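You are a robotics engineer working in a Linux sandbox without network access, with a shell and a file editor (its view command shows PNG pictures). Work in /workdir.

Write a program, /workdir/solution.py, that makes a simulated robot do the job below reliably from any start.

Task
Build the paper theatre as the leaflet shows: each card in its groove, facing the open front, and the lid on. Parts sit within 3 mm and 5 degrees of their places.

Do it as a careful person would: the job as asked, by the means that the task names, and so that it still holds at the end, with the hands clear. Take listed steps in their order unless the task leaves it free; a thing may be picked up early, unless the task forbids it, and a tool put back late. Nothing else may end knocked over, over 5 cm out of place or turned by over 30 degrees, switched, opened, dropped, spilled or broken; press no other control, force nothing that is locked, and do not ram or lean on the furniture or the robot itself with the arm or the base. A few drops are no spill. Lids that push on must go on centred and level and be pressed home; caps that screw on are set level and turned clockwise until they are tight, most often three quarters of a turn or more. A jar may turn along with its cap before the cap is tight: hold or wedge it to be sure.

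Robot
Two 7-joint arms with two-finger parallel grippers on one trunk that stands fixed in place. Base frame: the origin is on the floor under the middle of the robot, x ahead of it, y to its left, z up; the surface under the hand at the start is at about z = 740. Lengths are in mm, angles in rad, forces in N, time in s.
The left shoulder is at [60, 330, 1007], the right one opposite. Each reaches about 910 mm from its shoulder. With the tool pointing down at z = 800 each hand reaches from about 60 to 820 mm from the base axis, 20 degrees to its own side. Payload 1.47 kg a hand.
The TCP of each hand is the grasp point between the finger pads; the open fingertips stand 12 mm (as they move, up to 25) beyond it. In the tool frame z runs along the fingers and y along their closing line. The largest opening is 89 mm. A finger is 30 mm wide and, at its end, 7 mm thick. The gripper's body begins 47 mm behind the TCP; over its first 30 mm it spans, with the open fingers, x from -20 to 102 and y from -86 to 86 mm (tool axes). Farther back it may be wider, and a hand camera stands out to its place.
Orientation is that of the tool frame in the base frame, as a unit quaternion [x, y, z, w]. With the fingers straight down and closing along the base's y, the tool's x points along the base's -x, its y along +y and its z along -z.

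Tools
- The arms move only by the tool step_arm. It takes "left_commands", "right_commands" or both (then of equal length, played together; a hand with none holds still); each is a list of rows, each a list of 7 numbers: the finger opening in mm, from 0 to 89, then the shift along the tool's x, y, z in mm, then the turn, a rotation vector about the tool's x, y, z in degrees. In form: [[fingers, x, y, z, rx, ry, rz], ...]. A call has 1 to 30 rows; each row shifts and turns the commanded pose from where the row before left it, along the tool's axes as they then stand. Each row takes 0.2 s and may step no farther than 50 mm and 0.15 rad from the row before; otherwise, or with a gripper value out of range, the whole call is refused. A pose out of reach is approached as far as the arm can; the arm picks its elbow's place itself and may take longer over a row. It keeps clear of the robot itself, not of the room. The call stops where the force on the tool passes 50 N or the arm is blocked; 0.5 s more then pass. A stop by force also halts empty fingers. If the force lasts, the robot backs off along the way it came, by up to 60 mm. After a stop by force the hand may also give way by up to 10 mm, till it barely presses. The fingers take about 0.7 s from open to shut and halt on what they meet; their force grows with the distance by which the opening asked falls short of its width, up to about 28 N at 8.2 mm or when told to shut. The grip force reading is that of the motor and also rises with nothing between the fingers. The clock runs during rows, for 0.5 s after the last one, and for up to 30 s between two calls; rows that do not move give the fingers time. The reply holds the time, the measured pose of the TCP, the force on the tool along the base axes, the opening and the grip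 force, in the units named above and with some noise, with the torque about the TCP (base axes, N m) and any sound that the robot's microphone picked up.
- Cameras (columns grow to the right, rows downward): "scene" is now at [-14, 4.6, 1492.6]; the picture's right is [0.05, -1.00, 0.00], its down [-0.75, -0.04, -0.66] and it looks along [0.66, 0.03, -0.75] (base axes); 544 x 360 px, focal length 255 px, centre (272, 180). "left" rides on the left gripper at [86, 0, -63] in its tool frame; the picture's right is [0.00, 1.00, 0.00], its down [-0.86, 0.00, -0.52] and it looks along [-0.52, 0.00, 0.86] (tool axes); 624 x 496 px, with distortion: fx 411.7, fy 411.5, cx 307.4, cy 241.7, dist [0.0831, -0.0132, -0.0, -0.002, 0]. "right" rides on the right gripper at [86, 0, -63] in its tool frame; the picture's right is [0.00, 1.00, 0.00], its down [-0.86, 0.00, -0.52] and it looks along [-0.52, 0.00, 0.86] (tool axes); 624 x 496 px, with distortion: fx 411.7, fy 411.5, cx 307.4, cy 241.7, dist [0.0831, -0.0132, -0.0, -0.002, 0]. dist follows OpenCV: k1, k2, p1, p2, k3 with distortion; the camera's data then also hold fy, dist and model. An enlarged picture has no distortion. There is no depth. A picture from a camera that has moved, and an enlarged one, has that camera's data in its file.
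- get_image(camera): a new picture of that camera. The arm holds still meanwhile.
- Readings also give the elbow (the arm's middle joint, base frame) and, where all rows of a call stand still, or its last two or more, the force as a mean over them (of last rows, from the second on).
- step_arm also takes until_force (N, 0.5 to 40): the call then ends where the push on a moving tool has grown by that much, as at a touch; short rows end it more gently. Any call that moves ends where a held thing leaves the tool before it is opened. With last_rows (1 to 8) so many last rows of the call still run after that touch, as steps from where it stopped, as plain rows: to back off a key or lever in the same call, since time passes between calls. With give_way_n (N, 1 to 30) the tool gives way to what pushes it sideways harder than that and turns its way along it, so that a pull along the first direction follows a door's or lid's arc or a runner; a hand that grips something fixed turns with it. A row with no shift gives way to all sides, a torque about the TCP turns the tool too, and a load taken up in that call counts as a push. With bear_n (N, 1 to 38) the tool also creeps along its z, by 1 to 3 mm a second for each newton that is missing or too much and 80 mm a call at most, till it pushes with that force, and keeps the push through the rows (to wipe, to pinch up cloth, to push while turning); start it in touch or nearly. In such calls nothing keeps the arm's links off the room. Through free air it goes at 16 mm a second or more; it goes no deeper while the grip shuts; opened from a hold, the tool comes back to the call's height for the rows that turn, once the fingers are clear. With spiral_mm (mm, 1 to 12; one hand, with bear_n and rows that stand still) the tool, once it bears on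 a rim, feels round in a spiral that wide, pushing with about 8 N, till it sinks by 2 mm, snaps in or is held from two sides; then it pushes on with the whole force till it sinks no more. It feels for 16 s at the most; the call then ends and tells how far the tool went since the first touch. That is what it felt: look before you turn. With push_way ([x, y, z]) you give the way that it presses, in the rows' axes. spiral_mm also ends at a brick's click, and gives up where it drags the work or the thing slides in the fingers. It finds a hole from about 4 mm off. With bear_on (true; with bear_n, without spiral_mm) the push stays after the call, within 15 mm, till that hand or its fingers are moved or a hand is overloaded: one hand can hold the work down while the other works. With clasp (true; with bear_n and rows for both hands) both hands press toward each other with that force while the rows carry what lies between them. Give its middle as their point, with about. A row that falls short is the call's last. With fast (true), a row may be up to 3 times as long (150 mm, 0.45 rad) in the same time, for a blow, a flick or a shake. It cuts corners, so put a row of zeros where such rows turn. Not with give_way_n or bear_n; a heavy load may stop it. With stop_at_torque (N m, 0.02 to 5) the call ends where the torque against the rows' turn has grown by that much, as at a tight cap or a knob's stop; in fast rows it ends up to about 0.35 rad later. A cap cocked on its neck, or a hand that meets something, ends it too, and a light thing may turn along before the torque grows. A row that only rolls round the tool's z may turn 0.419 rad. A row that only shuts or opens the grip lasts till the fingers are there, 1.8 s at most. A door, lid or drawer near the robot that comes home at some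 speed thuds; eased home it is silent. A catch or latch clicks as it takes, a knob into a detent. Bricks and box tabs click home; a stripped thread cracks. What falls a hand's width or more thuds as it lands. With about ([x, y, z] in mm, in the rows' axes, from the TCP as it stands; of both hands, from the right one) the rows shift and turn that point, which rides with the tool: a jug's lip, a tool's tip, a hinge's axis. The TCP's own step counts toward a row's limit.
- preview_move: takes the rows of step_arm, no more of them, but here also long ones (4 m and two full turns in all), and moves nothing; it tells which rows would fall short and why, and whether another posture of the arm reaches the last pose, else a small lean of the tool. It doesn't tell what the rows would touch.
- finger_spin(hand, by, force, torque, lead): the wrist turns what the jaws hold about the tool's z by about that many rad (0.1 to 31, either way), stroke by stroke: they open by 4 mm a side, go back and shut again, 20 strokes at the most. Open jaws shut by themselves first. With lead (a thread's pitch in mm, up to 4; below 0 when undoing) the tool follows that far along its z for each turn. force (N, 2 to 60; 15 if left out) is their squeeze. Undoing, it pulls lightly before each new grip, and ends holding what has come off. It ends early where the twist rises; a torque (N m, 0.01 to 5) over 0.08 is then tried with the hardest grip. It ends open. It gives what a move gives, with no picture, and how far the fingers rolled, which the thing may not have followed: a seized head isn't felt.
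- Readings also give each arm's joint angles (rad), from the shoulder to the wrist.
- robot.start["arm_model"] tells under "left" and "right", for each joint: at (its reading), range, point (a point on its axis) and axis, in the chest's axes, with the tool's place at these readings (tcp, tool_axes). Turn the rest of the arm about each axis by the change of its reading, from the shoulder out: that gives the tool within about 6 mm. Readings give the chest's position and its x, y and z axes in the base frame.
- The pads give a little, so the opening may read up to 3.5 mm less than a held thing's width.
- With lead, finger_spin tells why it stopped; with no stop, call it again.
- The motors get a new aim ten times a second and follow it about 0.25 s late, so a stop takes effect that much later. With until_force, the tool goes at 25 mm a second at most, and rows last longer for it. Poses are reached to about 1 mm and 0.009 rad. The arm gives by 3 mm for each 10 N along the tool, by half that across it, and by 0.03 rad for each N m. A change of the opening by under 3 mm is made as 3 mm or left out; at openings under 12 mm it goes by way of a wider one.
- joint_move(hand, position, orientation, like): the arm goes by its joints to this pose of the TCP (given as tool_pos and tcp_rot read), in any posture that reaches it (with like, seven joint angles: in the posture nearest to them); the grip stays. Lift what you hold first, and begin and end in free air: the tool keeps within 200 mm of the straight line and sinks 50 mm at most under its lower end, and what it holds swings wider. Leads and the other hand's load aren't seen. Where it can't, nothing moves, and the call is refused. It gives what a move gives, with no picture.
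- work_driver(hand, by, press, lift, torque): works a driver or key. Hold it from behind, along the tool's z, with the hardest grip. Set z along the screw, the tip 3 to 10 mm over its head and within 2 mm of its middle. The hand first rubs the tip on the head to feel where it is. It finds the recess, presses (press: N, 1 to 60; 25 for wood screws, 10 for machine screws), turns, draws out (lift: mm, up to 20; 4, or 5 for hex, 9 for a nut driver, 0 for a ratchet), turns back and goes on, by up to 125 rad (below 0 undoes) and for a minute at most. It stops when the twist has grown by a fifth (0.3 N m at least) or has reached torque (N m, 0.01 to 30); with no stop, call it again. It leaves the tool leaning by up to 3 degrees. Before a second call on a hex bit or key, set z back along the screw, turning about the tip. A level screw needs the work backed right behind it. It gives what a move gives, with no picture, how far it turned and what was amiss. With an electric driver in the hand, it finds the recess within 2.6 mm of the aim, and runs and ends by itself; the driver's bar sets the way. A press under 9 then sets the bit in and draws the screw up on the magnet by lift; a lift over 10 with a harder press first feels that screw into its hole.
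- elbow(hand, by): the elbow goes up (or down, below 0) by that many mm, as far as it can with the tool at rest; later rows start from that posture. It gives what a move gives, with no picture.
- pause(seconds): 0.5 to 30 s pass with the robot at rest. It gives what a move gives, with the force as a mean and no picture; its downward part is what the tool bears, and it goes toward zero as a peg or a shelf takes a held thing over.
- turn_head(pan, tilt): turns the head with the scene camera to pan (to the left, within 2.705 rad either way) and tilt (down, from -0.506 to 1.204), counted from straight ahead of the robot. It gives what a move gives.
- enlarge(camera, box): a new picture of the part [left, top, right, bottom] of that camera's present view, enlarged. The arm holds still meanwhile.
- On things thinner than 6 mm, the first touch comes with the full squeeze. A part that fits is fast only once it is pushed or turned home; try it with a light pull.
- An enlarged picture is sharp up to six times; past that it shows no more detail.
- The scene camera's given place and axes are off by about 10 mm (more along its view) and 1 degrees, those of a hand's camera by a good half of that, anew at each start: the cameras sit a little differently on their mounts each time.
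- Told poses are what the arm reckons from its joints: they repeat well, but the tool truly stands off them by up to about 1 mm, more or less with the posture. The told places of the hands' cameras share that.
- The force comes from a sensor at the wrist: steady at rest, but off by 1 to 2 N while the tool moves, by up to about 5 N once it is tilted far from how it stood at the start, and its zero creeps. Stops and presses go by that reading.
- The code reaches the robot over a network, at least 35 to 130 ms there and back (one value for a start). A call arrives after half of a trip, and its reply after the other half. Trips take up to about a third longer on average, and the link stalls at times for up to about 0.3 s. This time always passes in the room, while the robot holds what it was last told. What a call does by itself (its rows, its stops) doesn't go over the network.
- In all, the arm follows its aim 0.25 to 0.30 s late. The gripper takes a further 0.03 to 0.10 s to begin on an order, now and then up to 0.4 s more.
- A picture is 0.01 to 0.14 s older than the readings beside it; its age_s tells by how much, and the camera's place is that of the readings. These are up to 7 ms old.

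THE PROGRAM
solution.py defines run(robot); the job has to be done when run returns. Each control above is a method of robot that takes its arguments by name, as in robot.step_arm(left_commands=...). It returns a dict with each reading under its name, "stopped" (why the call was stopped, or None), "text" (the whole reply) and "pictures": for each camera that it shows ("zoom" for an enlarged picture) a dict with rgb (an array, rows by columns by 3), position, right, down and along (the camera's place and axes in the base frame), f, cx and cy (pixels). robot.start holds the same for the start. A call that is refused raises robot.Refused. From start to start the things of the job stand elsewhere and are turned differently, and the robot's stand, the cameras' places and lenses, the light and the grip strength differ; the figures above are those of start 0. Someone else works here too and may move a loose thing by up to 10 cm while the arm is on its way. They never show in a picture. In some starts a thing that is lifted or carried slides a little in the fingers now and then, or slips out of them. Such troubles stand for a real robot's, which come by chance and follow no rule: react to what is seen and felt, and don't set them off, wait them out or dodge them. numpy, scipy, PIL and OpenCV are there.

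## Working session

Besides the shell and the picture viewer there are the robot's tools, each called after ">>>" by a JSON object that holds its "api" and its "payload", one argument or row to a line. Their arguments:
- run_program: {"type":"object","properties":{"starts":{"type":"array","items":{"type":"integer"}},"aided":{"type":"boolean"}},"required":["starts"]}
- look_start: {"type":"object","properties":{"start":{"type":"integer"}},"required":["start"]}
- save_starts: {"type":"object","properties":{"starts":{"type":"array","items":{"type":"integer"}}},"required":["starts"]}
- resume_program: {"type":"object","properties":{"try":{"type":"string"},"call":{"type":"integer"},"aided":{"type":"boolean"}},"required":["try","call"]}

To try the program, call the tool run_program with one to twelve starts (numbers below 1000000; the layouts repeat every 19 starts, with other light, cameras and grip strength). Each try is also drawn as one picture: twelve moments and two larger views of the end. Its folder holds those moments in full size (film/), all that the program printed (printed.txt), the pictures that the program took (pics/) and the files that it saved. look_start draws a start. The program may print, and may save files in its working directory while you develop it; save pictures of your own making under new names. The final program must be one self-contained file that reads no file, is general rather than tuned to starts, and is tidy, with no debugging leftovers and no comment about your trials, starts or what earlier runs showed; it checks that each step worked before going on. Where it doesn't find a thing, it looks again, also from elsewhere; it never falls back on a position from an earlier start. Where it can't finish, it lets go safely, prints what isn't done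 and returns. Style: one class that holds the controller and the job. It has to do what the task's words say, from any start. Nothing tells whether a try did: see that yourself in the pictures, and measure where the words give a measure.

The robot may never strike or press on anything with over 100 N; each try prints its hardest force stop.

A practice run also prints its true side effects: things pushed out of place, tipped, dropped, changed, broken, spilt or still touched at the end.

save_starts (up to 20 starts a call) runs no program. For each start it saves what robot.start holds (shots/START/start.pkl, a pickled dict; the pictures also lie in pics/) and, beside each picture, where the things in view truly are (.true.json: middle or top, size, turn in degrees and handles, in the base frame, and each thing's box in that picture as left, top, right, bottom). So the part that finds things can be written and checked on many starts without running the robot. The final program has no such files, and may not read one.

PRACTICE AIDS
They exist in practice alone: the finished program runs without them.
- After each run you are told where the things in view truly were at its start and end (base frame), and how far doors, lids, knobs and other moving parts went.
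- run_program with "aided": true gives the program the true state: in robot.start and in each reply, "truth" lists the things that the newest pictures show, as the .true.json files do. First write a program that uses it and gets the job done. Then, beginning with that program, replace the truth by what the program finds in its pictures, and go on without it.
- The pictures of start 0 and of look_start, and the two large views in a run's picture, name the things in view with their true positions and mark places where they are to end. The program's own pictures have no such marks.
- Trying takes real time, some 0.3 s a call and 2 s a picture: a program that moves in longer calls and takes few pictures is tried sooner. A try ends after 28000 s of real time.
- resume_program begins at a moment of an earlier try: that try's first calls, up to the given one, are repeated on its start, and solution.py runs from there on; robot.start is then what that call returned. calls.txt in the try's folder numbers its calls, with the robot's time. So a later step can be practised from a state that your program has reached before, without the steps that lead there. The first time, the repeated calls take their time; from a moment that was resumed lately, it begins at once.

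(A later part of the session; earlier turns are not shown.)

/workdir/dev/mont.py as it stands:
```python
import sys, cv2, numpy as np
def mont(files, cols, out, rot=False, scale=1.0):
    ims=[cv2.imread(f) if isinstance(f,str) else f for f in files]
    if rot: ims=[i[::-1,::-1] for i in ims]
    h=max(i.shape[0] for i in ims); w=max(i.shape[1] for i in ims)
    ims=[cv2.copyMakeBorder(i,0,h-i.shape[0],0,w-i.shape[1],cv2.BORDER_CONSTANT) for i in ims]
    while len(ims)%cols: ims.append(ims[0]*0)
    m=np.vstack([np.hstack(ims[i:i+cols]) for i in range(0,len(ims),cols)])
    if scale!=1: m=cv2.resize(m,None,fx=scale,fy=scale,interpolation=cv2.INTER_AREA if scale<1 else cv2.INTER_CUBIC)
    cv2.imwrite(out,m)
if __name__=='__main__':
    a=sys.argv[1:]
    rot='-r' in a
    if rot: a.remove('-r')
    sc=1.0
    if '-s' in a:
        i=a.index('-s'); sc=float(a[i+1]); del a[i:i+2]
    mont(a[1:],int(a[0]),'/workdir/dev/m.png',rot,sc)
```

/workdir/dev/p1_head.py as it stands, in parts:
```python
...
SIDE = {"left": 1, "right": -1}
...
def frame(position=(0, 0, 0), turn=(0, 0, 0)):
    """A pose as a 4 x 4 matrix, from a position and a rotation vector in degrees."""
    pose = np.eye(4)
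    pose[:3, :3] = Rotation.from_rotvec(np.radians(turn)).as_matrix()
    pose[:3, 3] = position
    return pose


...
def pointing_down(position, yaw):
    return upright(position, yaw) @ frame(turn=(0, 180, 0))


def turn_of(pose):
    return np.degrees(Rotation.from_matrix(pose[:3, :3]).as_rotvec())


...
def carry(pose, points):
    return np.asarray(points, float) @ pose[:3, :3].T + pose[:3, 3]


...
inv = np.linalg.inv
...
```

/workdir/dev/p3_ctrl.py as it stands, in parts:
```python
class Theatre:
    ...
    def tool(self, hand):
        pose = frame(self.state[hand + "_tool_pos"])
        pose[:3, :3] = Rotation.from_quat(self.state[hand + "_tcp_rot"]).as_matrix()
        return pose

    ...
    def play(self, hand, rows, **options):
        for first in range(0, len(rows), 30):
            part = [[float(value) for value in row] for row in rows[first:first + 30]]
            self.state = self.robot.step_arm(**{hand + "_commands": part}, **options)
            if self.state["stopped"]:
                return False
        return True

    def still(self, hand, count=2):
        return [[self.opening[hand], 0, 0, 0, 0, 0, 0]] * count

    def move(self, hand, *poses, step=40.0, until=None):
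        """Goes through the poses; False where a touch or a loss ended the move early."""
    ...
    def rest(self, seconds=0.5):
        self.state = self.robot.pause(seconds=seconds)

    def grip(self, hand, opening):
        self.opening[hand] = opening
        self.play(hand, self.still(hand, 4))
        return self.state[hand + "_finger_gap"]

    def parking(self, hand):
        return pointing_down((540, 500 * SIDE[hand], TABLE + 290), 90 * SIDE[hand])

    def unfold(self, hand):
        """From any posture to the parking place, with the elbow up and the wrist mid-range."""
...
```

```bash
cd /workdir/runs/009_start3; tail -n +91 log.txt | grep -v "locate view.*scene" | sed 's/the force on the tool changed.*got//' | cut -c1-200 | head -70
```

```text
205.9 #131 sight mountain 0.87 1.00 [0.75 0.93] <-0.17 26.32 161.88 -0.03 -0.28 0.22> <-2.95 0.27 48.11 179.85 1.67 -0.28> <451.13 61.85 740.22 -0.01 0.03 -89.98>
209.1 #135 sight mountain 0.86 1.00 [0.78 0.89] <-1.19 27.34 151.69 -0.15 0.41 -0.29> <-3.22 0.47 47.89 179.81 1.73 0.22> <450.76 61.83 740.05 0.01 0.07 -90.00>
212.2 #139 sight mountain 0.87 1.00 [0.75 0.90] <0.29 26.24 151.56 -0.08 -0.06 0.25> <-3.02 0.41 48.48 179.84 1.65 0.19> <450.88 61.71 739.98 -0.05 0.07 -90.01>
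215.3 #143 sight mountain 0.86 1.00 [0.78 0.92] <-0.08 27.12 152.27 -0.15 -0.18 -0.24> <-3.33 0.65 47.93 179.85 1.68 0.03> <451.00 61.99 740.09 0.03 0.02 -90.03>
   STOP #144 step_arm: stopped in row 6 (left hand):  F [0.7, -0.5, 0.8] [0.1, 0.1, -0.6] T [0.05, 0.09, 0.0] [-0.02, 0.02, 0.0] gap 1.2 20.0
218.7 #145 blocked mountain [0.20 -0.20 -2.50]
220.3 #148 sight mountain 0.87 1.00 [0.79 0.90] <-0.70 26.86 161.16 -0.13 0.28 0.37> <-3.55 0.66 48.75 179.81 1.88 -0.10> <450.74 62.00 740.04 -0.06 0.02 -90.11>
223.4 #152 sight mountain 0.88 1.00 [0.78 0.89] <0.18 26.95 152.49 -0.06 -0.10 -0.19> <-3.04 0.25 47.94 179.82 1.79 0.01> <450.84 61.93 740.18 -0.00 0.04 -90.06>
   STOP #153 step_arm: stopped in row 6 (left hand):  F [0.4, -0.3, 1.1] [-0.1, 0.2, -0.3] T [-0.01, 0.07, -0.01] [-0.03, -0.01, 0.0] gap 1.2 20.0
227.0 #154 blocked mountain [1.00 -0.60 -3.10]
228.8 #157 sight mountain 0.86 1.00 [0.78 0.89] <0.04 25.86 161.40 0.12 -0.06 0.47> <-2.88 0.19 48.81 179.79 1.80 -0.20> <450.78 61.60 739.93 -0.04 0.07 -90.16>
231.9 #161 sight mountain 0.87 1.00 [0.79 0.88] <0.37 26.67 151.99 0.13 0.17 -0.09> <-2.90 0.23 48.23 179.85 1.78 0.20> <450.98 61.82 740.10 0.01 0.06 -90.15>
234.9 #165 sight mountain 0.86 1.00 [0.78 0.91] <0.31 27.24 151.52 0.10 0.13 -0.07> <-3.04 0.26 48.80 179.83 1.76 0.18> <450.81 61.77 740.00 0.04 0.07 -90.17>
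238.0 #169 sight mountain 0.86 1.00 [0.79 0.91] <0.66 27.34 151.42 0.15 -0.27 0.54> <-2.86 0.48 48.49 179.81 1.86 0.15> <450.77 61.77 740.07 0.03 0.04 -90.27>
241.1 #173 sight mountain 0.88 1.00 [0.80 0.90] <0.01 27.57 151.80 0.09 -0.04 0.09> <-2.58 0.15 48.78 179.82 1.75 -0.16> <450.79 61.54 740.13 -0.00 0.03 -90.31>
   STOP #174 step_arm: stopped in row 6 (left hand):  F [0.2, 0.0, 0.7] [0.2, -0.1, -0.2] T [-0.04, 0.0, 0.0] [0.01, 0.04, 0.0] gap 1.2 20.0
244.5 #175 blocked mountain [0.20 -0.30 -3.00]
   STOP #176 step_arm: stopped in row 3 (left hand):  F [0.4, 0.4, 1.5] [0.4, -0.1, -0.2] T [0.02, 0.07, -0.01] [0.02, 0.07, 0.01] gap 1.2 20.0
246.8 #177 lowered mountain False [0.50 -0.10 -3.00]
248.5 #178 grip left 20.00 -> 20.00
252.1 #180 seated mountain [0.83 0.21] <0.03 27.08 62.64 -0.11 0.15 -0.12>
255.9 #182 locate view77:left standing pine -> [0.93 <654.47 435.51 791.09 1.67 -1.72 -89.99>]
262.2 #185 grip left 0.00 -> 1.60
268.6 #189 sight pine 0.83 0.65 [0.75 0.68] <-1.64 16.04 163.04 3.51 0.33 -1.29> <-1.48 -1.95 49.96 -176.89 -2.50 -0.42> <450.72 61.12 740.21 0.02 0.04 -90.33>
271.9 #193 sight pine 0.90 0.46 [0.78 0.44] <4.14 11.50 154.38 -1.38 -1.19 -0.35> <-0.40 -0.50 48.58 -178.32 -2.90 1.79> <450.54 61.10 740.94 -0.27 -0.36 -90.50>
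275.0 #197 sight pine 0.93 0.44 [0.84 0.45] <6.39 11.85 150.25 -0.33 1.31 -0.16> <-0.09 -0.45 48.90 -178.36 -3.16 1.99> <450.59 61.37 742.99 -1.67 -1.91 -90.38>
278.1 #201 sight pine 0.96 0.43 [0.81 0.46] <6.41 12.47 150.09 0.15 0.93 -0.09> <0.77 -0.73 49.29 -178.43 -3.23 3.54> <450.58 62.12 745.14 -3.20 -3.37 -90.29>
281.1 #205 sight pine 0.99 0.49 [0.84 0.45] <6.22 11.07 150.09 0.20 1.06 0.04> <1.25 -0.43 48.40 -178.25 -3.04 5.48> <450.46 63.03 747.49 -4.94 -5.04 -90.05>
284.2 #209 sight pine 0.96 0.49 [0.80 0.50] <6.34 11.97 149.78 0.02 0.79 0.18> <2.42 -0.40 48.10 -178.25 -2.93 7.35> <450.25 63.68 749.78 -6.32 -6.42 -89.94>
   STOP #212 step_arm: stopped in row 4 (left hand):  F [0.1, -0.2, 0.1] [0.3, 0.1, 0.1] T [0.04, 0.03, -0.01] [-0.01, 0.05, 0.01] gap 1.2 20.0
289.9 #213 blocked pine [0.90 0.30 0.10]
291.5 #216 sight pine 0.39 0.98 [0.52 0.87] <-10.22 27.35 163.71 -1.95 0.36 -1.11> <2.86 -0.04 46.34 179.75 2.26 -7.04> <435.17 52.13 750.79 -6.24 -6.53 -88.26>
295.0 #220 sight pine 0.41 0.98 [0.48 0.87] <0.65 11.09 152.16 0.12 0.09 -0.18> <3.46 0.13 45.54 179.75 2.22 -7.09> <435.64 50.92 751.10 -6.56 -6.60 -87.91>
298.1 #224 sight pine 0.38 0.98 [0.47 0.87] <-0.84 0.72 147.33 0.38 -0.16 1.55> <3.72 0.49 48.26 179.69 1.69 -7.22> <446.19 50.75 752.31 -6.60 -6.35 -88.84>
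301.4 #228 sight pine 0.37 0.98 [0.48 0.85] <0.62 10.56 153.10 -0.20 0.07 -0.14> <3.88 0.64 47.19 179.66 2.04 -7.13> <446.93 51.17 751.89 -6.45 -6.13 -88.96>
304.4 #232 sight pine 0.34 0.98 [0.43 0.88] <0.29 15.24 150.70 -0.08 -0.52 0.05> <3.80 0.83 46.64 179.67 1.93 -7.08> <443.46 51.58 752.52 -6.40 -5.95 -88.61>
307.5 #236 sight pine 0.43 0.98 [0.50 0.86] <-0.68 7.73 153.84 0.41 -0.27 0.13> <3.79 0.52 45.72 179.67 1.83 -7.25> <447.69 52.26 751.62 -6.18 -5.72 -88.84>
   STOP #240 step_arm: stopped in row 5 (left hand):  F [-0.1, 0.4, 0.7] [0.2, -0.2, 0.4] T [0.01, 0.13, -0.08] [0.03, 0.03, 0.02] gap 1.2 20.0
316.9 #241 lowered pine False [0.50 -3.50 -24.20]
318.6 #242 grip left 20.00 -> 20.00
322.2 #244 seated pine [0.55 0.30] <-0.45 11.84 60.44 -0.01 -0.51 -0.09>
326.7 #246 locate view103:right standing cottage -> [0.93 <581.02 -263.66 790.63 1.32 -1.41 -92.30>]
332.8 #249 grip right 0.00 -> 1.20
338.8 #253 sight cottage 0.20 0.48 [0.30 0.67] <7.92 10.08 163.01 3.61 0.24 3.13> <0.36 2.10 48.79 0.87 -179.88 3.89> <437.89 62.71 752.10 -6.41 -5.38 -92.88>
342.0 #257 sight cottage 0.36 0.56 [0.42 0.56] <-11.28 5.74 154.44 4.64 -1.31 -2.06> <0.25 4.15 45.79 -1.91 179.27 -11.82> <432.36 52.70 753.13 -5.64 -5.04 -91.57>
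345.3 #261 sight cottage 0.32 0.45 [0.45 0.34] <-7.32 7.32 154.70 -0.77 2.03 -0.22> <1.98 4.47 46.37 -1.39 -178.35 11.04> <423.40 45.75 750.91 -5.64 -5.41 -89.47>
348.6 #265 sight cottage 0.26 0.42 [0.44 0.31] <-3.09 4.91 150.34 -0.20 -0.31 0.05> <2.00 5.69 48.43 -0.86 -178.70 10.79> <416.37 42.34 750.62 -5.56 -5.45 -90.07>
351.6 #269 sight cottage 0.34 0.61 [0.47 0.40] <-0.51 8.60 153.61 0.13 -0.84 -0.34> <0.55 5.92 47.28 -0.21 -178.92 11.18> <405.06 42.36 750.76 -5.04 -5.18 -90.10>
355.0 #273 sight cottage 0.46 0.28 [0.51 0.31] <3.70 6.96 152.82 3.56 -3.46 -3.24> <-1.73 5.94 46.05 -4.72 176.21 -16.67> <396.41 41.88 751.09 -5.19 -5.81 -89.76>
   STOP #277 step_arm: stopped in row 3 (right hand):  F [0.0, -0.6, 0.0] [0.7, 0.0, 0.3] T [0.1, 0.0, -0.01] [0.15, -0.03, 0.05] gap 20.0 1.6
363.9 #278 lowered cottage False [0.00 -1.80 -13.40]
365.6 #279 grip right 20.00 -> 20.00
370.0 #281 seated cottage [0.33 0.45] <-0.07 -3.27 49.08 0.04 -1.39 1.35>
373.7 #283 locate view117:left standing orchard -> [0.96 <499.15 432.44 791.28 2.14 -2.19 -90.65>]
379.6 #286 grip left 0.00 -> 1.60
385.5 #290 sight orchard 0.18 0.80 [0.31 0.72] <4.62 -13.88 163.25 0.35 -0.48 -6.57> <-0.84 -0.28 47.94 -179.37 -2.05 0.34> <391.88 50.10 750.98 -4.78 -5.58 -84.78>
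389.0 #294 sight orchard 0.30 0.64 [0.38 0.73] <-4.35 -3.65 155.32 2.66 0.12 -1.20> <-0.85 -1.63 49.57 -177.04 -2.80 0.04> <382.01 44.99 749.87 -4.74 -5.48 -83.84>
392.4 #298 sight orchard 0.24 0.77 [0.39 0.72] <-1.38 -5.69 156.92 0.33 0.62 -4.79> <-1.16 -2.90 48.09 -175.64 -2.55 -0.24> <375.11 42.19 749.02 -4.46 -6.28 -78.58>
395.6 #302 sight orchard 0.24 0.72 [0.42 0.82] <-4.62 -11.99 158.40 1.80 -0.44 1.07> <-1.09 -3.99 47.27 -174.45 -2.86 -0.52> <373.35 36.54 748.21 -4.36 -5.97 -79.74>
   STOP #303 step_arm: stopped in row 3 (left hand): the force on the tool passed its limit at 51 N (the readings are from after the stop); the commanded pose is now the measured one F [0.6, 0.3, -5.3
399.6 #307 sight orchard 0.37 0.72 [0.46 0.74] <-4.78 -2.44 158.06 0.11 1.99 -0.70> <-2.99 -4.66 41.56 -174.31 -3.07 -3.65> <359.52 31.08 747.31 -4.41 -6.03 -79.18>
402.9 #311 sight orchard 0.28 0.65 [0.40 0.74] <-4.95 -5.86 153.35 2.02 0.66 -2.58> <-2.99 -5.81 43.54 -172.31 -3.14 -4.17> <351.30 23.46 746.38 -4.35 -6.31 -76.81>
   STOP #314 step_arm: stopped in row 3 (left hand):  F [0.9, 0.7, -2.5] [0.1, -0.4, 0.5] T [0.05, -0.1, 0.04] [0.06, 0.02, 0.01] gap 2.8 20.0
408.6 #315 blocked orchard [-1.70 0.50 -0.10]
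410.3 #318 sight orchard 0.30 0.70 [0.38 0.70] <-4.16 -6.24 163.86 -2.35 1.03 -1.78> <-3.95 -4.60 42.16 -174.05 -2.96 -6.47> <339.21 18.20 745.58 -3.95 -6.11 -75.17>
413.6 #322 sight orchard 0.28 0.70 [0.45 0.71] <-4.35 -2.07 157.97 0.42 0.79 -0.61> <-3.51 -4.40 39.39 -174.05 -3.32 -7.35> <326.13 7.47 745.64 -4.33 -6.32 -74.96>
416.9 #326 sight orchard 0.30 0.60 [0.42 0.61] <-3.69 -0.80 153.30 2.86 1.61 -0.18> <-5.27 -6.38 44.15 -171.30 -2.46 -10.22> <314.72 1.71 744.45 -4.26 -6.24 -73.52>
420.2 #330 sight orchard 0.26 0.52 [0.46 0.48] <-3.13 -8.61 154.22 -2.39 3.89 -0.13> <-8.76 -6.10 44.77 -173.15 -3.98 -17.71> <306.48 -4.02 742.90 -4.24 -6.39 -74.38>
423.4 #334 sight orchard 0.27 0.21 [0.48 0.40] <-2.57 -17.83 163.94 0.77 8.57 2.47> <-8.34 -4.39 28.31 -170.36 -1.92 -30.51> <304.64 -5.82 743.66 -4.23 -6.24 -76.13>
Traceback (most recent call last):
```

```bash
cd /workdir/dev; cat > e6.py <<'E'

def run(robot):
    t = Theatre(robot); f = open('log.txt', 'w')
    for h in SIDE: t.unfold(h)
    for h in SIDE:
        P = pointing_down((470, 60, 922), 90 * SIDE[h]); t.move(h, P); t.grip(h, 0.0)
        def rec(tag):
            d = inv(P) @ t.tool(h); b = carry(d, (0, 0, 95))
            f.write(f"{h[0]} {tag} t{t.state['t']:.1f} tcp {np.round(d[:3,3],2)} rot {np.round(turn_of(d),2)} foot {np.round(b[:2],2)} F {t.state[h+'_wrist_force']} {t.state.get(h+'_mean force')} T {t.state[h+'_torque']} {'STOP' if t.state['stopped'] else ''}\n")
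        rec('arr')
        if h == 'left': f.write(str({k: v for k, v in t.state.items() if k not in ('pictures',)}) + '\n')
        for i in range(3): t.play(h, t.still(h)); rec('zero')
        for i in range(2): t.rest(1.0); rec('pause')
        for d in [0.2] * 8 + [-0.2] * 8:
            t.play(h, [[0, d, 0, 0, 0, 0, 0]] + t.still(h)); rec(f'x{d}')
        for d in [1] * 10 + [-1] * 4:
            t.play(h, [[0, 0, 0, d, 0, 0, 0]] + t.still(h)); rec(f'z{d}')
        for u in (2, 3, 4, 5):
            for st in (0.5, 1, 4):
                t.move(h, P); t.rest()
                t.play(h, [[0, 0, 0, st, 0, 0, 0]] * 12, until_force=u); rec(f'u{u} s{st}')
        t.move(h, t.parking(h))
E
cat p1_head.py p2_models.py p3_ctrl.py e6.py > ../solution.py
```

```text
(no output)
```

>>> {"api": "run_program", "payload": {
  "starts": [3],
  "aided": true
}}

```text
start 3: the program ran to its end; ended at 248 s after 152 calls; force stops 0; side effects: none; picture: runs/010_start3/film.png
truly, at the start (base frame, mm): theatre case middle [615.0, 78.0, 791.0], turned -67.0 degrees; sky card middle [676.0, -262.0, 791.0], turned -92.0 degrees; mountain card middle [579.0, 294.0, 791.0], turned -88.0 degrees; pine card middle [654.0, 437.0, 791.0], turned -88.0 degrees; cottage card middle [581.0, -263.0, 791.0], turned -92.0 degrees; orchard card middle [499.0, 431.0, 791.0], turned -88.0 degrees; fence card middle [631.0, -125.0, 791.0], turned -92.0 degrees; arch card middle [737.0, 300.0, 791.0], turned -88.0 degrees; theatre lid middle [487.0, -129.0, 763.0], turned -92.0 degrees; paper theatre parts board middle [565.0, -188.0, 749.0], turned -92.0 degrees; paper theatre parts board middle [618.0, 366.0, 749.0], turned -88.0 degrees
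truly, at the end (base frame, mm): theatre case middle [615.0, 78.0, 791.0], turned -67.0 degrees; sky card middle [676.0, -262.0, 791.0], turned -92.0 degrees; mountain card middle [579.0, 294.0, 791.0], turned -88.0 degrees; pine card middle [654.0, 437.0, 791.0], turned -88.0 degrees; cottage card middle [581.0, -263.0, 791.0], turned -92.0 degrees; orchard card middle [499.0, 431.0, 791.0], turned -88.0 degrees; fence card middle [631.0, -125.0, 791.0], turned -92.0 degrees; arch card middle [737.0, 300.0, 791.0], turned -88.0 degrees; theatre lid middle [487.0, -129.0, 763.0], turned -92.0 degrees; paper theatre parts board middle [618.0, 366.0, 749.0], turned -88.0 degrees; paper theatre parts board middle [565.0, -188.0, 749.0], turned -92.0 degrees
```

```bash
cd /workdir/runs/010_start3; cut -c1-900 log.txt | head -2; tail -n +3 log.txt | sed 's/  */ /g' | cut -c1-130
```

```text
l arr t12.8 tcp [ 0.5 -0.5  0.5] rot [-0.08 -0.08 -0.  ] foot [ 0.37 -0.37] F [0.3, -0.3, 0.1] [0.3, -0.11, 0.11] T [0.05, 0.05, -0.01] 
{'stopped': None, 'text': "t: 12.8\nleft_tool_pos: [470.5, 59.5, 921.5]\nleft_tcp_rot: [-0.707, 0.707, 0.001, 0.0]\nleft_wrist_force: [0.3, -0.3, 0.1]\nleft_mean force: [0.3, -0.11, 0.11]\nleft_torque: [0.05, 0.05, -0.01]\nleft_finger_gap: 0.0\nleft_gripper_force: 22.6\nleft_joint angles: [0.244, 0.127, 0.353, 2.032, -0.052, 0.993, -0.949]\nleft_elbow: [138.9, 292.0, 1290.8]\nright_tool_pos: [540.0, -500.1, 1030.1]\nright_tcp_rot: [0.707, 0.707, 0.001, -0.001]\nright_wrist_force: [0.1, -0.2, 0.0]\nright_mean force: [0.1, -0.13, 0.31]\nright_torque: [0.02, 0.02, -0.01]\nright_finger_gap: 88.8\nright_gripper_force: 0.0\nright_joint angles: [-0.236, 0.105, -0.112, 1.733, 0.014, 1.304, -1.922]\nright_elbow: [139.1, -355.0, 1292.9]\nleft joints allow a turn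 about the tool's z of: [2.094, -4.014]\nchest position: [-0.1, 0.1, 1006.9]\nchest axes: [[1.0, 0.0, 0.0], [0.0, 1.0, 0.0], [0.0, 0.0, 1.
l zero t13.9 tcp [ 0.5 -0.5 0.5] rot [-0.08 -0.08 -0. ] foot [ 0.37 -0.37] F [0.2, 0.0, 0.2] [0.3, -0.08, 0.09] T [0.01, 0.04, -0.
l zero t14.9 tcp [ 0.5 -0.5 0.5] rot [-0.08 -0.08 -0. ] foot [ 0.37 -0.37] F [0.5, -0.1, 0.4] [0.29, -0.12, 0.1] T [0.03, 0.07, -0
l zero t16.0 tcp [ 0.5 -0.5 0.5] rot [-0.08 -0.08 -0. ] foot [ 0.37 -0.37] F [0.4, -0.1, 0.2] [0.29, -0.1, 0.11] T [0.02, 0.05, -0
l pause t17.6 tcp [ 0.5 -0.5 0.5] rot [-0.08 -0.08 -0. ] foot [ 0.37 -0.37] F [0.4, -0.1, -0.1] [0.31, -0.08, 0.12] T [0.01, 0.07,
l pause t19.2 tcp [ 0.5 -0.5 0.5] rot [-0.08 -0.08 -0. ] foot [ 0.37 -0.37] F [0.1, 0.0, 0.1] [0.32, -0.08, 0.14] T [0.0, 0.02, -0
l x0.2 t20.5 tcp [ 0.5 -0.5 0.5] rot [-0.08 -0.08 -0. ] foot [ 0.37 -0.37] F [0.2, -0.2, 0.2] [0.3, -0.09, 0.14] T [0.03, 0.04, 0.
l x0.2 t21.8 tcp [ 0.5 -0.5 0.5] rot [-0.08 -0.08 -0. ] foot [ 0.37 -0.37] F [0.3, -0.2, -0.1] [0.31, -0.12, 0.11] T [0.02, 0.04, 
l x0.2 t23.0 tcp [ 0.5 -0.5 0.5] rot [-0.08 -0.08 -0. ] foot [ 0.37 -0.37] F [0.4, -0.1, 0.0] [0.32, -0.1, 0.11] T [0.01, 0.07, -0
l x0.2 t24.3 tcp [ 1.6 -0.6 0.3] rot [-0.08 -0.08 -0. ] foot [ 1.47 -0.47] F [0.6, 0.0, 0.4] [0.57, -0.11, 0.39] T [-0.01, 0.1, 0.
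l x0.2 t25.6 tcp [ 1.6 -0.6 0.3] rot [-0.08 -0.08 -0. ] foot [ 1.47 -0.47] F [0.5, 0.1, 0.4] [0.57, -0.09, 0.42] T [-0.02, 0.08, 0
l x0.2 t26.8 tcp [ 1.6 -0.6 0.3] rot [-0.08 -0.08 -0. ] foot [ 1.47 -0.47] F [0.8, 0.0, 0.5] [0.56, -0.1, 0.4] T [-0.01, 0.12, -0.
l x0.2 t28.1 tcp [ 1.6 -0.6 0.3] rot [-0.08 -0.08 -0. ] foot [ 1.47 -0.47] F [0.7, -0.1, 0.4] [0.6, -0.08, 0.42] T [0.0, 0.11, 0.0
l x0.2 t29.4 tcp [ 1.6 -0.6 0.3] rot [-0.08 -0.08 -0. ] foot [ 1.47 -0.47] F [0.6, -0.2, 0.4] [0.63, -0.11, 0.45] T [0.02, 0.09, 0
l x-0.2 t30.6 tcp [ 1.6 -0.6 0.3] rot [-0.08 -0.08 -0. ] foot [ 1.47 -0.47] F [0.6, 0.0, 0.3] [0.64, -0.09, 0.44] T [0.0, 0.08, 0.
l x-0.2 t31.8 tcp [ 1.6 -0.6 0.3] rot [-0.08 -0.08 -0. ] foot [ 1.47 -0.47] F [0.6, 0.0, 0.5] [0.6, -0.13, 0.47] T [0.0, 0.1, 0.0]
l x-0.2 t33.1 tcp [ 1.6 -0.6 0.3] rot [-0.08 -0.08 -0. ] foot [ 1.47 -0.47] F [0.6, -0.1, 0.6] [0.59, -0.1, 0.45] T [0.01, 0.08, 0
l x-0.2 t34.4 tcp [ 1.6 -0.6 0.3] rot [-0.08 -0.08 -0. ] foot [ 1.47 -0.47] F [0.7, 0.0, 0.4] [0.6, -0.12, 0.41] T [0.0, 0.11, -0.
l x-0.2 t35.6 tcp [ 1.6 -0.6 0.3] rot [-0.08 -0.08 -0. ] foot [ 1.47 -0.47] F [0.7, -0.1, 0.4] [0.59, -0.13, 0.42] T [0.01, 0.1, 0
l x-0.2 t36.9 tcp [ 1.6 -0.6 0.3] rot [-0.08 -0.08 -0. ] foot [ 1.47 -0.47] F [0.5, -0.2, 0.2] [0.59, -0.08, 0.4] T [0.03, 0.08, -
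l x-0.2 t38.2 tcp [ 0.4 -0.4 0.4] rot [-0.08 -0.08 -0. ] foot [ 0.27 -0.27] F [0.5, 0.1, 0.1] [0.48, 0.06, 0.16] T [-0.02, 0.08, 0
l x-0.2 t39.4 tcp [ 0.5 -0.3 0.4] rot [-0.08 -0.08 -0. ] foot [ 0.37 -0.17] F [0.2, -0.2, 0.0] [0.47, 0.04, 0.18] T [0.03, 0.03, -
l z1 t40.7 tcp [ 0.4 -0.3 1.5] rot [-0.08 -0.08 -0. ] foot [ 0.27 -0.17] F [0.2, 0.0, -0.1] [0.22, -0.09, 0.01] T [0.01, 0.03, -0.
l z1 t42.0 tcp [ 0.3 -0.4 2.5] rot [-0.08 -0.08 -0. ] foot [ 0.17 -0.27] F [0.3, 0.3, 0.2] [0.24, 0.14, 0.11] T [-0.03, 0.04, 0.0]
l z1 t43.2 tcp [ 0.6 -0.4 3.6] rot [-0.08 -0.08 -0. ] foot [ 0.47 -0.27] F [0.5, -0.1, 0.3] [0.41, 0.02, 0.38] T [0.01, 0.06, 0.0]
l z1 t44.5 tcp [ 0.6 -0.4 4.6] rot [-0.08 -0.08 -0. ] foot [ 0.47 -0.27] F [0.1, -0.2, 0.3] [0.05, -0.13, 0.37] T [0.03, 0.02, 0.0
l z1 t45.8 tcp [ 0.4 -0.4 5.5] rot [-0.08 -0.08 -0. ] foot [ 0.27 -0.27] F [0.1, 0.1, 0.3] [0.23, 0.15, 0.39] T [-0.02, 0.02, 0.0]
l z1 t47.0 tcp [ 0.4 -0.2 6.8] rot [-0.08 -0.08 -0. ] foot [ 0.27 -0.07] F [-0.1, 0.0, 0.6] [-0.07, -0.09, 0.69] T [-0.01, -0.02, 
l z1 t48.3 tcp [ 0.3 -0.4 7.7] rot [-0.08 -0.08 -0. ] foot [ 0.17 -0.27] F [0.5, 0.0, 0.5] [0.45, -0.01, 0.61] T [0.0, 0.07, 0.0] 
l z1 t49.6 tcp [ 0.4 -0.3 8.6] rot [-0.08 -0.08 -0. ] foot [ 0.27 -0.17] F [0.1, -0.3, 1.0] [0.28, -0.36, 0.84] T [0.04, 0.01, 0.0
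l z1 t50.8 tcp [ 0.5 -0.3 9.7] rot [-0.08 -0.08 -0. ] foot [ 0.37 -0.17] F [0.3, -0.3, 0.5] [0.33, -0.16, 0.55] T [0.04, 0.04, 0.0
l z1 t52.1 tcp [ 0.4 -0.5 10.6] rot [-0.08 -0.08 -0. ] foot [ 0.27 -0.37] F [0.5, 0.0, 0.5] [0.47, -0.18, 0.68] T [0.01, 0.06, 0.0
l z-1 t53.4 tcp [ 0.4 -0.2 9.6] rot [-0.08 -0.08 -0. ] foot [ 0.27 -0.07] F [0.6, 0.0, 0.5] [0.6, 0.04, 0.5] T [0.01, 0.07, -0.01]
l z-1 t54.6 tcp [ 0.5 -0.5 8.5] rot [-0.08 -0.08 -0. ] foot [ 0.37 -0.37] F [0.7, -0.1, 0.3] [0.57, -0.11, 0.38] T [0.02, 0.09, 0.
l z-1 t56.1 tcp [ 0.6 -0.4 7.6] rot [-0.08 -0.08 -0. ] foot [ 0.47 -0.27] F [0.5, -0.1, 0.3] [0.53, -0.04, 0.3] T [0.03, 0.08, 0.0
l z-1 t57.4 tcp [ 0.5 -0.4 6.6] rot [-0.08 -0.08 -0. ] foot [ 0.37 -0.27] F [0.3, 0.0, 0.4] [0.35, -0.22, 0.33] T [0.0, 0.04, 0.0]
l u2 s0.5 t63.0 tcp [-0.1 0. 6.1] rot [-0.08 -0.08 -0. ] foot [-0.23 0.13] F [0.4, -0.4, 0.3] None T [0.07, 0.05, 0.0] 
l u2 s1 t68.5 tcp [-0.3 -0.2 12.2] rot [-0.08 -0.08 -0. ] foot [-0.43 -0.07] F [0.6, 0.0, 0.0] None T [0.0, 0.09, 0.0] 
l u2 s4 t73.9 tcp [ 0.9 0.3 47.9] rot [0.24 0.08 0.16] foot [ 1.03 -0.1 ] F [0.5, 0.1, 0.6] None T [-0.01, 0.06, 0.0] 
l u3 s0.5 t79.6 tcp [-0.8 -0.2 5.5] rot [ 0.24 0.08 -0. ] foot [-0.67 -0.6 ] F [0.1, 0.0, 0.6] None T [-0.01, 0.01, 0.0] 
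l u3 s1 t85.0 tcp [ 0.6 0. 12.6] rot [-0.32 0.16 -0. ] foot [0.87 0.54] F [0.3, -0.1, 0.3] None T [0.02, 0.04, 0.0] 
l u3 s4 t90.5 tcp [-0.1 -0.1 48.1] rot [ 0.08 0.08 -0. ] foot [ 0.03 -0.23] F [0.5, 0.1, 0.8] None T [-0.02, 0.06, 0.0] 
l u4 s0.5 t96.2 tcp [0.2 0.1 5.8] rot [-0.08 -0.08 -0. ] foot [0.07 0.23] F [0.2, -0.2, 1.0] None T [0.04, 0.03, -0.01] 
l u4 s1 t101.7 tcp [ 0.3 -0.4 12.1] rot [-0.08 -0.08 -0. ] foot [ 0.17 -0.27] F [0.4, 0.2, 0.1] None T [-0.03, 0.05, -0.01] 
l u4 s4 t107.1 tcp [-0.2 0.7 48. ] rot [-0.16 -0.16 -0. ] foot [-0.47 0.97] F [0.4, 0.5, 0.1] None T [-0.07, 0.05, -0.01] 
l u5 s0.5 t112.7 tcp [-0.2 -0.4 5.4] rot [ 0.41 0.24 -0. ] foot [ 0.2 -1.07] F [0.5, -0.1, 0.8] None T [0.01, 0.06, -0.01] 
l u5 s1 t118.2 tcp [-0.3 0. 12.8] rot [-0.24 -0.24 -0. ] foot [-0.7 0.4] F [0.5, 0.0, -0.5] None T [0.0, 0.08, 0.0] 
l u5 s4 t123.7 tcp [ 0.3 0.2 47.8] rot [ 0.32 0.16 -0. ] foot [ 0.57 -0.34] F [0.3, 0.1, 0.2] None T [0.0, 0.04, 0.0] 
r arr t133.3 tcp [-1.2 -1.9 3.4] rot [ 0.08 -0.41 -0.16] foot [-1.87 -2.03] F [0.4, 0.1, -0.4] [0.33, 0.18, -0.22] T [-0.02, 0.05,
r zero t134.3 tcp [-1.2 -2. 3.4] rot [ 0.08 -0.41 -0.16] foot [-1.87 -2.13] F [0.5, 0.2, -0.2] [0.39, 0.15, -0.18] T [-0.03, 0.08,
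r zero t135.4 tcp [-1.2 -2. 3.4] rot [ 0.08 -0.41 -0.16] foot [-1.87 -2.13] F [0.4, 0.2, 0.1] [0.4, 0.22, -0.22] T [-0.03, 0.06, 0
r zero t136.4 tcp [-1.2 -2. 3.4] rot [ 0.08 -0.41 -0.16] foot [-1.87 -2.13] F [0.4, 0.2, -0.2] [0.37, 0.21, -0.22] T [-0.03, 0.06,
r pause t138.1 tcp [-1.2 -2. 3.4] rot [ 0.08 -0.41 -0.16] foot [-1.87 -2.13] F [0.4, 0.3, -0.4] [0.42, 0.24, -0.25] T [-0.05, 0.07
r pause t139.7 tcp [-1.2 -2. 3.4] rot [ 0.08 -0.41 -0.16] foot [-1.87 -2.13] F [0.5, 0.3, -0.3] [0.42, 0.24, -0.29] T [-0.04, 0.07
r x0.2 t141.0 tcp [-1.2 -1.9 3.4] rot [ 0.08 -0.41 -0.16] foot [-1.87 -2.03] F [0.3, 0.2, -0.3] [0.42, 0.22, -0.25] T [-0.03, 0.05
r x0.2 t142.3 tcp [ 0.1 -2. 3.3] rot [ 0.08 -0.41 -0.16] foot [-0.57 -2.13] F [0.4, 0.1, 0.2] [0.27, 0.22, -0.09] T [-0.02, 0.06, 
r x0.2 t143.6 tcp [ 0. -2. 3.3] rot [ 0.08 -0.41 -0.16] foot [-0.67 -2.13] F [0.1, 0.3, 0.0] [0.16, 0.19, 0.0] T [-0.04, 0.01, 0.0
r x0.2 t144.8 tcp [ 0. -2. 3.3] rot [ 0.08 -0.41 -0.16] foot [-0.67 -2.13] F [0.1, 0.1, 0.0] [0.17, 0.15, -0.04] T [-0.02, 0.02, 0
r x0.2 t146.1 tcp [ 0. -2. 3.3] rot [ 0.08 -0.41 -0.16] foot [-0.67 -2.13] F [0.1, 0.2, -0.1] [0.17, 0.17, -0.01] T [-0.02, 0.01, 
r x0.2 t147.4 tcp [ 0. -2. 3.3] rot [ 0.08 -0.41 -0.16] foot [-0.67 -2.13] F [0.1, 0.1, -0.3] [0.17, 0.18, -0.02] T [-0.01, 0.01, 
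r x0.2 t148.6 tcp [ 1.1 -1.2 3.4] rot [ 0.08 -0.41 -0.16] foot [ 0.43 -1.33] F [0.0, 0.0, -0.3] [0.12, 0.0, -0.19] T [0.0, 0.0, 0.
r x0.2 t149.9 tcp [ 1.1 -1.2 3.4] rot [ 0.08 -0.41 -0.16] foot [ 0.43 -1.33] F [0.2, -0.1, -0.1] [0.1, -0.03, -0.2] T [0.02, 0.03,
r x-0.2 t151.2 tcp [ 1.1 -1.2 3.4] rot [ 0.08 -0.41 -0.16] foot [ 0.43 -1.33] F [0.1, 0.0, -0.3] [0.12, -0.06, -0.2] T [0.0, 0.01,
r x-0.2 t152.5 tcp [ 1.1 -1.2 3.4] rot [ 0.08 -0.41 -0.16] foot [ 0.43 -1.33] F [-0.1, -0.2, -0.3] [0.11, -0.02, -0.24] T [0.03, -
r x-0.2 t153.7 tcp [ 0.1 -1.1 3.2] rot [ 0.08 -0.41 -0.16] foot [-0.57 -1.23] F [0.3, -0.3, -0.2] [0.42, -0.26, -0.22] T [0.04, 0.
r x-0.2 t155.0 tcp [ 0.1 -1.1 3.2] rot [ 0.08 -0.41 -0.16] foot [-0.57 -1.23] F [0.5, -0.3, -0.4] [0.45, -0.23, -0.22] T [0.04, 0.
r x-0.2 t156.2 tcp [ 0.1 -1.1 3.2] rot [ 0.08 -0.41 -0.16] foot [-0.57 -1.23] F [0.5, -0.3, -0.1] [0.49, -0.24, -0.21] T [0.04, 0.
r x-0.2 t157.5 tcp [ 0.1 -1.1 3.2] rot [ 0.08 -0.41 -0.16] foot [-0.57 -1.23] F [0.2, -0.3, -0.5] [0.44, -0.22, -0.2] T [0.04, 0.0
r x-0.2 t158.8 tcp [-0.2 -1.5 3.3] rot [ 0.08 -0.41 -0.16] foot [-0.87 -1.63] F [0.4, 0.2, -0.3] [0.41, -0.06, -0.24] T [-0.03, 0.
r x-0.2 t160.0 tcp [-0.2 -1.5 3.3] rot [ 0.08 -0.41 -0.16] foot [-0.87 -1.63] F [0.4, -0.2, -0.3] [0.46, -0.04, -0.39] T [0.03, 0.
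r z1 t161.3 tcp [-0.3 -1.4 4.5] rot [ 0.08 -0.41 -0.16] foot [-0.97 -1.53] F [0.4, 0.0, -0.3] [0.5, -0.06, -0.33] T [0.0, 0.06, 0.
r z1 t162.5 tcp [-0.3 -1.6 5.5] rot [ 0.08 -0.41 -0.16] foot [-0.97 -1.73] F [0.7, 0.0, -0.2] [0.51, -0.01, -0.22] T [0.0, 0.1, 0.
r z1 t163.8 tcp [-1.4 -1.2 6.4] rot [ 0.08 -0.41 -0.16] foot [-2.07 -1.33] F [0.1, 0.1, -0.2] [0.22, 0.01, -0.23] T [-0.01, 0.03, 
r z1 t165.1 tcp [-1.4 -1.3 7.3] rot [ 0.08 -0.41 -0.16] foot [-2.07 -1.43] F [0.2, 0.2, 0.2] [0.21, 0.15, 0.01] T [-0.03, 0.03, 0.
r z1 t166.3 tcp [-1.3 -1.3 8.4] rot [ 0.08 -0.41 -0.16] foot [-1.97 -1.43] F [0.4, 0.3, 0.1] [0.13, 0.21, -0.04] T [-0.05, 0.06, 0
r z1 t167.6 tcp [-1.5 -1.3 9.7] rot [ 0.08 -0.41 -0.16] foot [-2.17 -1.43] F [0.3, 0.4, -0.1] [0.38, 0.28, -0.07] T [-0.05, 0.05, 
r z1 t168.8 tcp [-1.3 -1.4 10.7] rot [ 0.08 -0.41 -0.16] foot [-1.97 -1.53] F [0.5, 0.1, 0.0] [0.47, 0.11, -0.13] T [-0.01, 0.08, 
r z1 t170.1 tcp [-1.3 -1.4 11.7] rot [ 0.08 -0.41 -0.16] foot [-1.97 -1.53] F [0.6, 0.0, -0.2] [0.4, 0.07, -0.19] T [0.01, 0.09, 0
r z1 t171.4 tcp [-1.2 -1.6 12.6] rot [ 0.08 -0.41 -0.16] foot [-1.87 -1.73] F [0.3, -0.2, 0.0] [0.26, -0.15, -0.08] T [0.03, 0.05,
r z1 t172.6 tcp [-1.2 -1.4 13.7] rot [ 0.08 -0.41 -0.16] foot [-1.87 -1.53] F [0.1, 0.0, -0.1] [0.26, -0.01, 0.03] T [0.0, 0.03, 0
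r z-1 t173.9 tcp [-1.5 -1.3 12.3] rot [ 0.08 -0.41 -0.16] foot [-2.17 -1.43] F [0.4, -0.1, -0.1] [0.33, -0.11, -0.19] T [0.01, 0.0
r z-1 t175.2 tcp [-1.3 -1.2 11.5] rot [ 0.08 -0.41 -0.16] foot [-1.97 -1.33] F [0.3, -0.4, -0.5] [0.35, -0.2, -0.4] T [0.06, 0.04,
r z-1 t176.4 tcp [-1.5 -1.4 10.4] rot [ 0.08 -0.41 -0.16] foot [-2.17 -1.53] F [0.4, -0.3, -0.5] [0.52, -0.32, -0.49] T [0.05, 0.0
r z-1 t177.7 tcp [-1.3 -1.5 9.4] rot [ 0.08 -0.41 -0.16] foot [-1.97 -1.63] F [0.6, -0.4, -0.6] [0.38, -0.3, -0.45] T [0.06, 0.09,
r u2 s0.5 t183.1 tcp [ 0.8 -0.1 5.5] rot [ 0.08 0.08 -0.16] foot [ 0.93 -0.23] F [0.5, 0.2, -0.1] None T [-0.02, 0.08, 0.01] 
r u2 s1 t188.6 tcp [-0.2 0.1 11.8] rot [0.08 0.08 0.32] foot [-0.07 -0.03] F [0.5, 0.1, -0.1] None T [-0.01, 0.08, 0.01] 
r u2 s4 t194.0 tcp [-0.8 0.2 48.5] rot [-0.24 0.08 -0.16] foot [-0.67 0.6 ] F [0.4, 0.3, -0.2] None T [-0.05, 0.08, 0.01] 
r u3 s0.5 t199.7 tcp [ 0.3 -0.2 6. ] rot [-0.16 0. -0.16] foot [0.3 0.07] F [0.0, 0.3, 0.2] None T [-0.04, 0.0, 0.0] 
r u3 s1 t205.1 tcp [ 0.4 0.3 11.8] rot [ 0.24 -0.08 0.32] foot [ 0.27 -0.1 ] F [0.3, 0.3, 0.1] None T [-0.05, 0.04, 0.0] 
r u3 s4 t210.6 tcp [-0.4 0.3 48.8] rot [-0.16 0. -0.16] foot [-0.4 0.57] F [0.4, 0.2, 0.1] None T [-0.03, 0.07, 0.01] 
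r u4 s0.5 t216.2 tcp [ 0.7 -0.4 5.6] rot [0.16 0. 0.32] foot [ 0.7 -0.67] F [-0.1, 0.2, -0.2] None T [-0.03, -0.02, 0.0] 
r u4 s1 t221.7 tcp [-0.4 0.4 11.8] rot [ 0.16 0. -0.16] foot [-0.4 0.13] F [0.3, 0.2, -0.1] None T [-0.03, 0.05, 0.01] 
r u4 s4 t227.1 tcp [-0.1 0. 48.2] rot [-0.16 0. -0.16] foot [-0.1 0.27] F [0.2, 0.2, 0.0] None T [-0.03, 0.02, 0.01] 
r u5 s0.5 t232.9 tcp [ 0.3 -0.3 5.7] rot [-0. 0.16 0.16] foot [ 0.57 -0.3 ] F [0.2, 0.0, -0.1] None T [-0.01, 0.03, 0.0] 
r u5 s1 t238.3 tcp [ 0. 0.4 12.5] rot [-0.24 -0.41 -0.32] foot [-0.67 0.81] F [-0.2, 0.1, 0.0] None T [-0.01, -0.02, 0.0] 
r u5 s4 t243.8 tcp [-0.3 0. 48.5] rot [0.32 0.16 0.32] foot [-0.03 -0.54] F [-0.1, 0.2, 0.1] None T [-0.04, -0.01, 0.01] 
```

```bash
cd /workdir/dev; cat > e7.py <<'E'

import pickle
def run(robot):
    t = Theatre(robot); log = []; rng = np.random.default_rng(0)
    for h in SIDE: t.unfold(h)
    h = 'right'
    P = pointing_down((470, 60, 922), 90 * SIDE[h]); t.move(h, P); t.grip(h, 0.0)
    C = t.tool(h)
    def go(tag, *rows):
        nonlocal C
        for r in rows: C = C @ frame(r[:3], r[3:])
        t.play(h, [[0, *r] for r in rows] + t.still(h, 1))
        log.append((tag, C, t.tool(h), t.state[h + '_joint angles']))
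    for i in range(40): go('x', [0.13, 0, 0, 0, 0, 0])
    for i in range(40): go('-x', [-0.13, 0, 0, 0, 0, 0])
    for i in range(30): go('ry', [0, 0, 0, 0, 0.08, 0])
    for i in range(30): go('-ry', [0, 0, 0, 0, -0.08, 0])
    for i in range(40):
        d = rng.normal(0, 3, 3) - (inv(P) @ C)[:3, 3] * .5; go('big', [*d, 0, 0, 0])
    for i in range(40):
        e = inv(P) @ C; d = rng.normal(0, 3, 3) - e[:3, 3] * .5; r = np.clip(rng.normal(0, 2, 3) - turn_of(e) * .7, -4, 4); go('bigr', [*d, *r])
    for i in range(12):
        go('ret', [3, 0, -5, 0, 3, 0], [0]*6, list(inv(frame((3,0,-5),(0,3,0)))[:3,3]) + [0, -3, 0])
    pickle.dump(log, open('log.pkl', 'wb'))
E
cat p1_head.py p2_models.py p3_ctrl.py e7.py > ../solution.py
```

```text
(no output)
```

>>> {"api": "run_program", "payload": {
  "starts": [3],
  "aided": true
}}

```text
start 3: the program ran to its end; ended at 265 s after 238 calls; force stops 0; side effects: none; picture: runs/011_start3/film.png
truly, at the start (base frame, mm): theatre case middle [615.0, 78.0, 791.0], turned -67.0 degrees; sky card middle [676.0, -262.0, 791.0], turned -92.0 degrees; mountain card middle [579.0, 294.0, 791.0], turned -88.0 degrees; pine card middle [654.0, 437.0, 791.0], turned -88.0 degrees; cottage card middle [581.0, -263.0, 791.0], turned -92.0 degrees; orchard card middle [499.0, 431.0, 791.0], turned -88.0 degrees; fence card middle [631.0, -125.0, 791.0], turned -92.0 degrees; arch card middle [737.0, 300.0, 791.0], turned -88.0 degrees; theatre lid middle [487.0, -129.0, 763.0], turned -92.0 degrees; paper theatre parts board middle [565.0, -188.0, 749.0], turned -92.0 degrees; paper theatre parts board middle [618.0, 366.0, 749.0], turned -88.0 degrees
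truly, at the end (base frame, mm): theatre case middle [615.0, 78.0, 791.0], turned -67.0 degrees; sky card middle [676.0, -262.0, 791.0], turned -92.0 degrees; mountain card middle [579.0, 294.0, 791.0], turned -88.0 degrees; pine card middle [654.0, 437.0, 791.0], turned -88.0 degrees; cottage card middle [581.0, -263.0, 791.0], turned -92.0 degrees; orchard card middle [499.0, 431.0, 791.0], turned -88.0 degrees; fence card middle [631.0, -125.0, 791.0], turned -92.0 degrees; arch card middle [737.0, 300.0, 791.0], turned -88.0 degrees; theatre lid middle [487.0, -129.0, 763.0], turned -92.0 degrees; paper theatre parts board middle [618.0, 366.0, 749.0], turned -88.0 degrees; paper theatre parts board middle [565.0, -188.0, 749.0], turned -92.0 degrees; paper theatre leaflet middle [896.0, 118.0, 873.0], turned -90.0 degrees
```

```bash
cd /workdir/dev; cat > t5.py <<'E'
from lib import *
import matplotlib; matplotlib.use('Agg'); import matplotlib.pyplot as plt
log=pickle.load(open('../runs/011_start3/log.pkl','rb'))
C=np.array([l[1] for l in log]); T=np.array([l[2] for l in log])
R0=C[0][:3,:3]
rc=np.array([np.degrees(Rotation.from_matrix(c[:3,:3]@R0.T).as_rotvec()) for c in C]); rt=np.array([np.degrees(Rotation.from_matrix(c[:3,:3]@R0.T).as_rotvec()) for c in T])
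f,a=plt.subplots(4,3,figsize=(18,11))
for k in range(3):
    a[0,k].plot(C[:140,k,3],'.-'); a[0,k].plot(T[:140,k,3],'.-'); a[0,k].grid()
    a[1,k].plot(rc[:140,k],'.-'); a[1,k].plot(rt[:140,k],'.-'); a[1,k].grid()
    a[2,k].plot(C[140:,k,3]%1,(T-C)[140:,k,3],'.'); a[3,k].plot(rc[180:,k],(rt-rc)[180:,k],'.')
plt.tight_layout(); plt.savefig('m.png',dpi=80)
print(np.round(T[-12:,:3,3].std(0),2), np.round(rt[-12:].std(0),2))
E
python3 t5.py
```

```text
Traceback (most recent call last):
  File "/workdir/dev/t5.py", line 2, in <module>
    import matplotlib; matplotlib.use('Agg'); import matplotlib.pyplot as plt
    ^^^^^^^^^^^^^^^^^
ModuleNotFoundError: No module named 'matplotlib'
```

```bash
cd /workdir/dev; cat > plot.py <<'E'
import numpy as np, cv2
def plot(series,title='',w=600,h=270,lines=False):
    im=np.full((h,w,3),255,np.uint8)
    X=np.concatenate([s[0] for s in series]); Y=np.concatenate([s[1] for s in series])
    x0,x1,y0,y1=X.min(),X.max()+1e-9,Y.min(),Y.max()+1e-9
    for (x,y),c in zip(series,[(200,0,0),(0,0,220),(0,150,0),(0,0,0)]):
        for a,b in zip(x,y): cv2.circle(im,(int(60+(a-x0)/(x1-x0)*(w-70)),int(h-25-(b-y0)/(y1-y0)*(h-45))),2,c,-1)
    for v in np.linspace(y0,y1,5): cv2.putText(im,f'{v:.2f}',(2,int(h-22-(v-y0)/(y1-y0)*(h-45))),0,.42,(0,0,0))
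    for v in np.linspace(x0,x1,5): cv2.putText(im,f'{v:.1f}',(int(45+(v-x0)/(x1-x0)*(w-90)),h-6),0,.42,(0,0,0))
    cv2.putText(im,title,(w//2-40,14),0,.5,(0,0,0)); return im
E
cat > t5.py <<'E'
from lib import *; from plot import plot
log=pickle.load(open('../runs/011_start3/log.pkl','rb'))
C=np.array([l[1] for l in log]); T=np.array([l[2] for l in log])
R0=C[0][:3,:3]
rc=np.array([np.degrees(Rotation.from_matrix(c[:3,:3]@R0.T).as_rotvec()) for c in C]); rt=np.array([np.degrees(Rotation.from_matrix(c[:3,:3]@R0.T).as_rotvec()) for c in T])
i=np.arange(140)
ims=[plot([(i,C[:140,k,3]),(i,T[:140,k,3])],'pos '+'xyz'[k]) for k in range(3)]+[plot([(i,rc[:140,k]),(i,rt[:140,k])],'rot '+'xyz'[k]) for k in range(3)]
ims+=[plot([(C[140:180,k,3],(T-C)[140:180,k,3]),(C[180:,k,3],(T-C)[180:,k,3])],'err vs pos') for k in range(3)]+[plot([(rc[180:,k],(rt-rc)[180:,k])],'err vs rot') for k in range(3)]
mont(ims,3,'m.png')
print(np.round(T[-12:,:3,3].std(0),2), np.round(rt[-12:].std(0),2))
E
python3 t5.py
```

```text
[0.26 0.24 0.27] [0.11 0.1  0.1 ]
```

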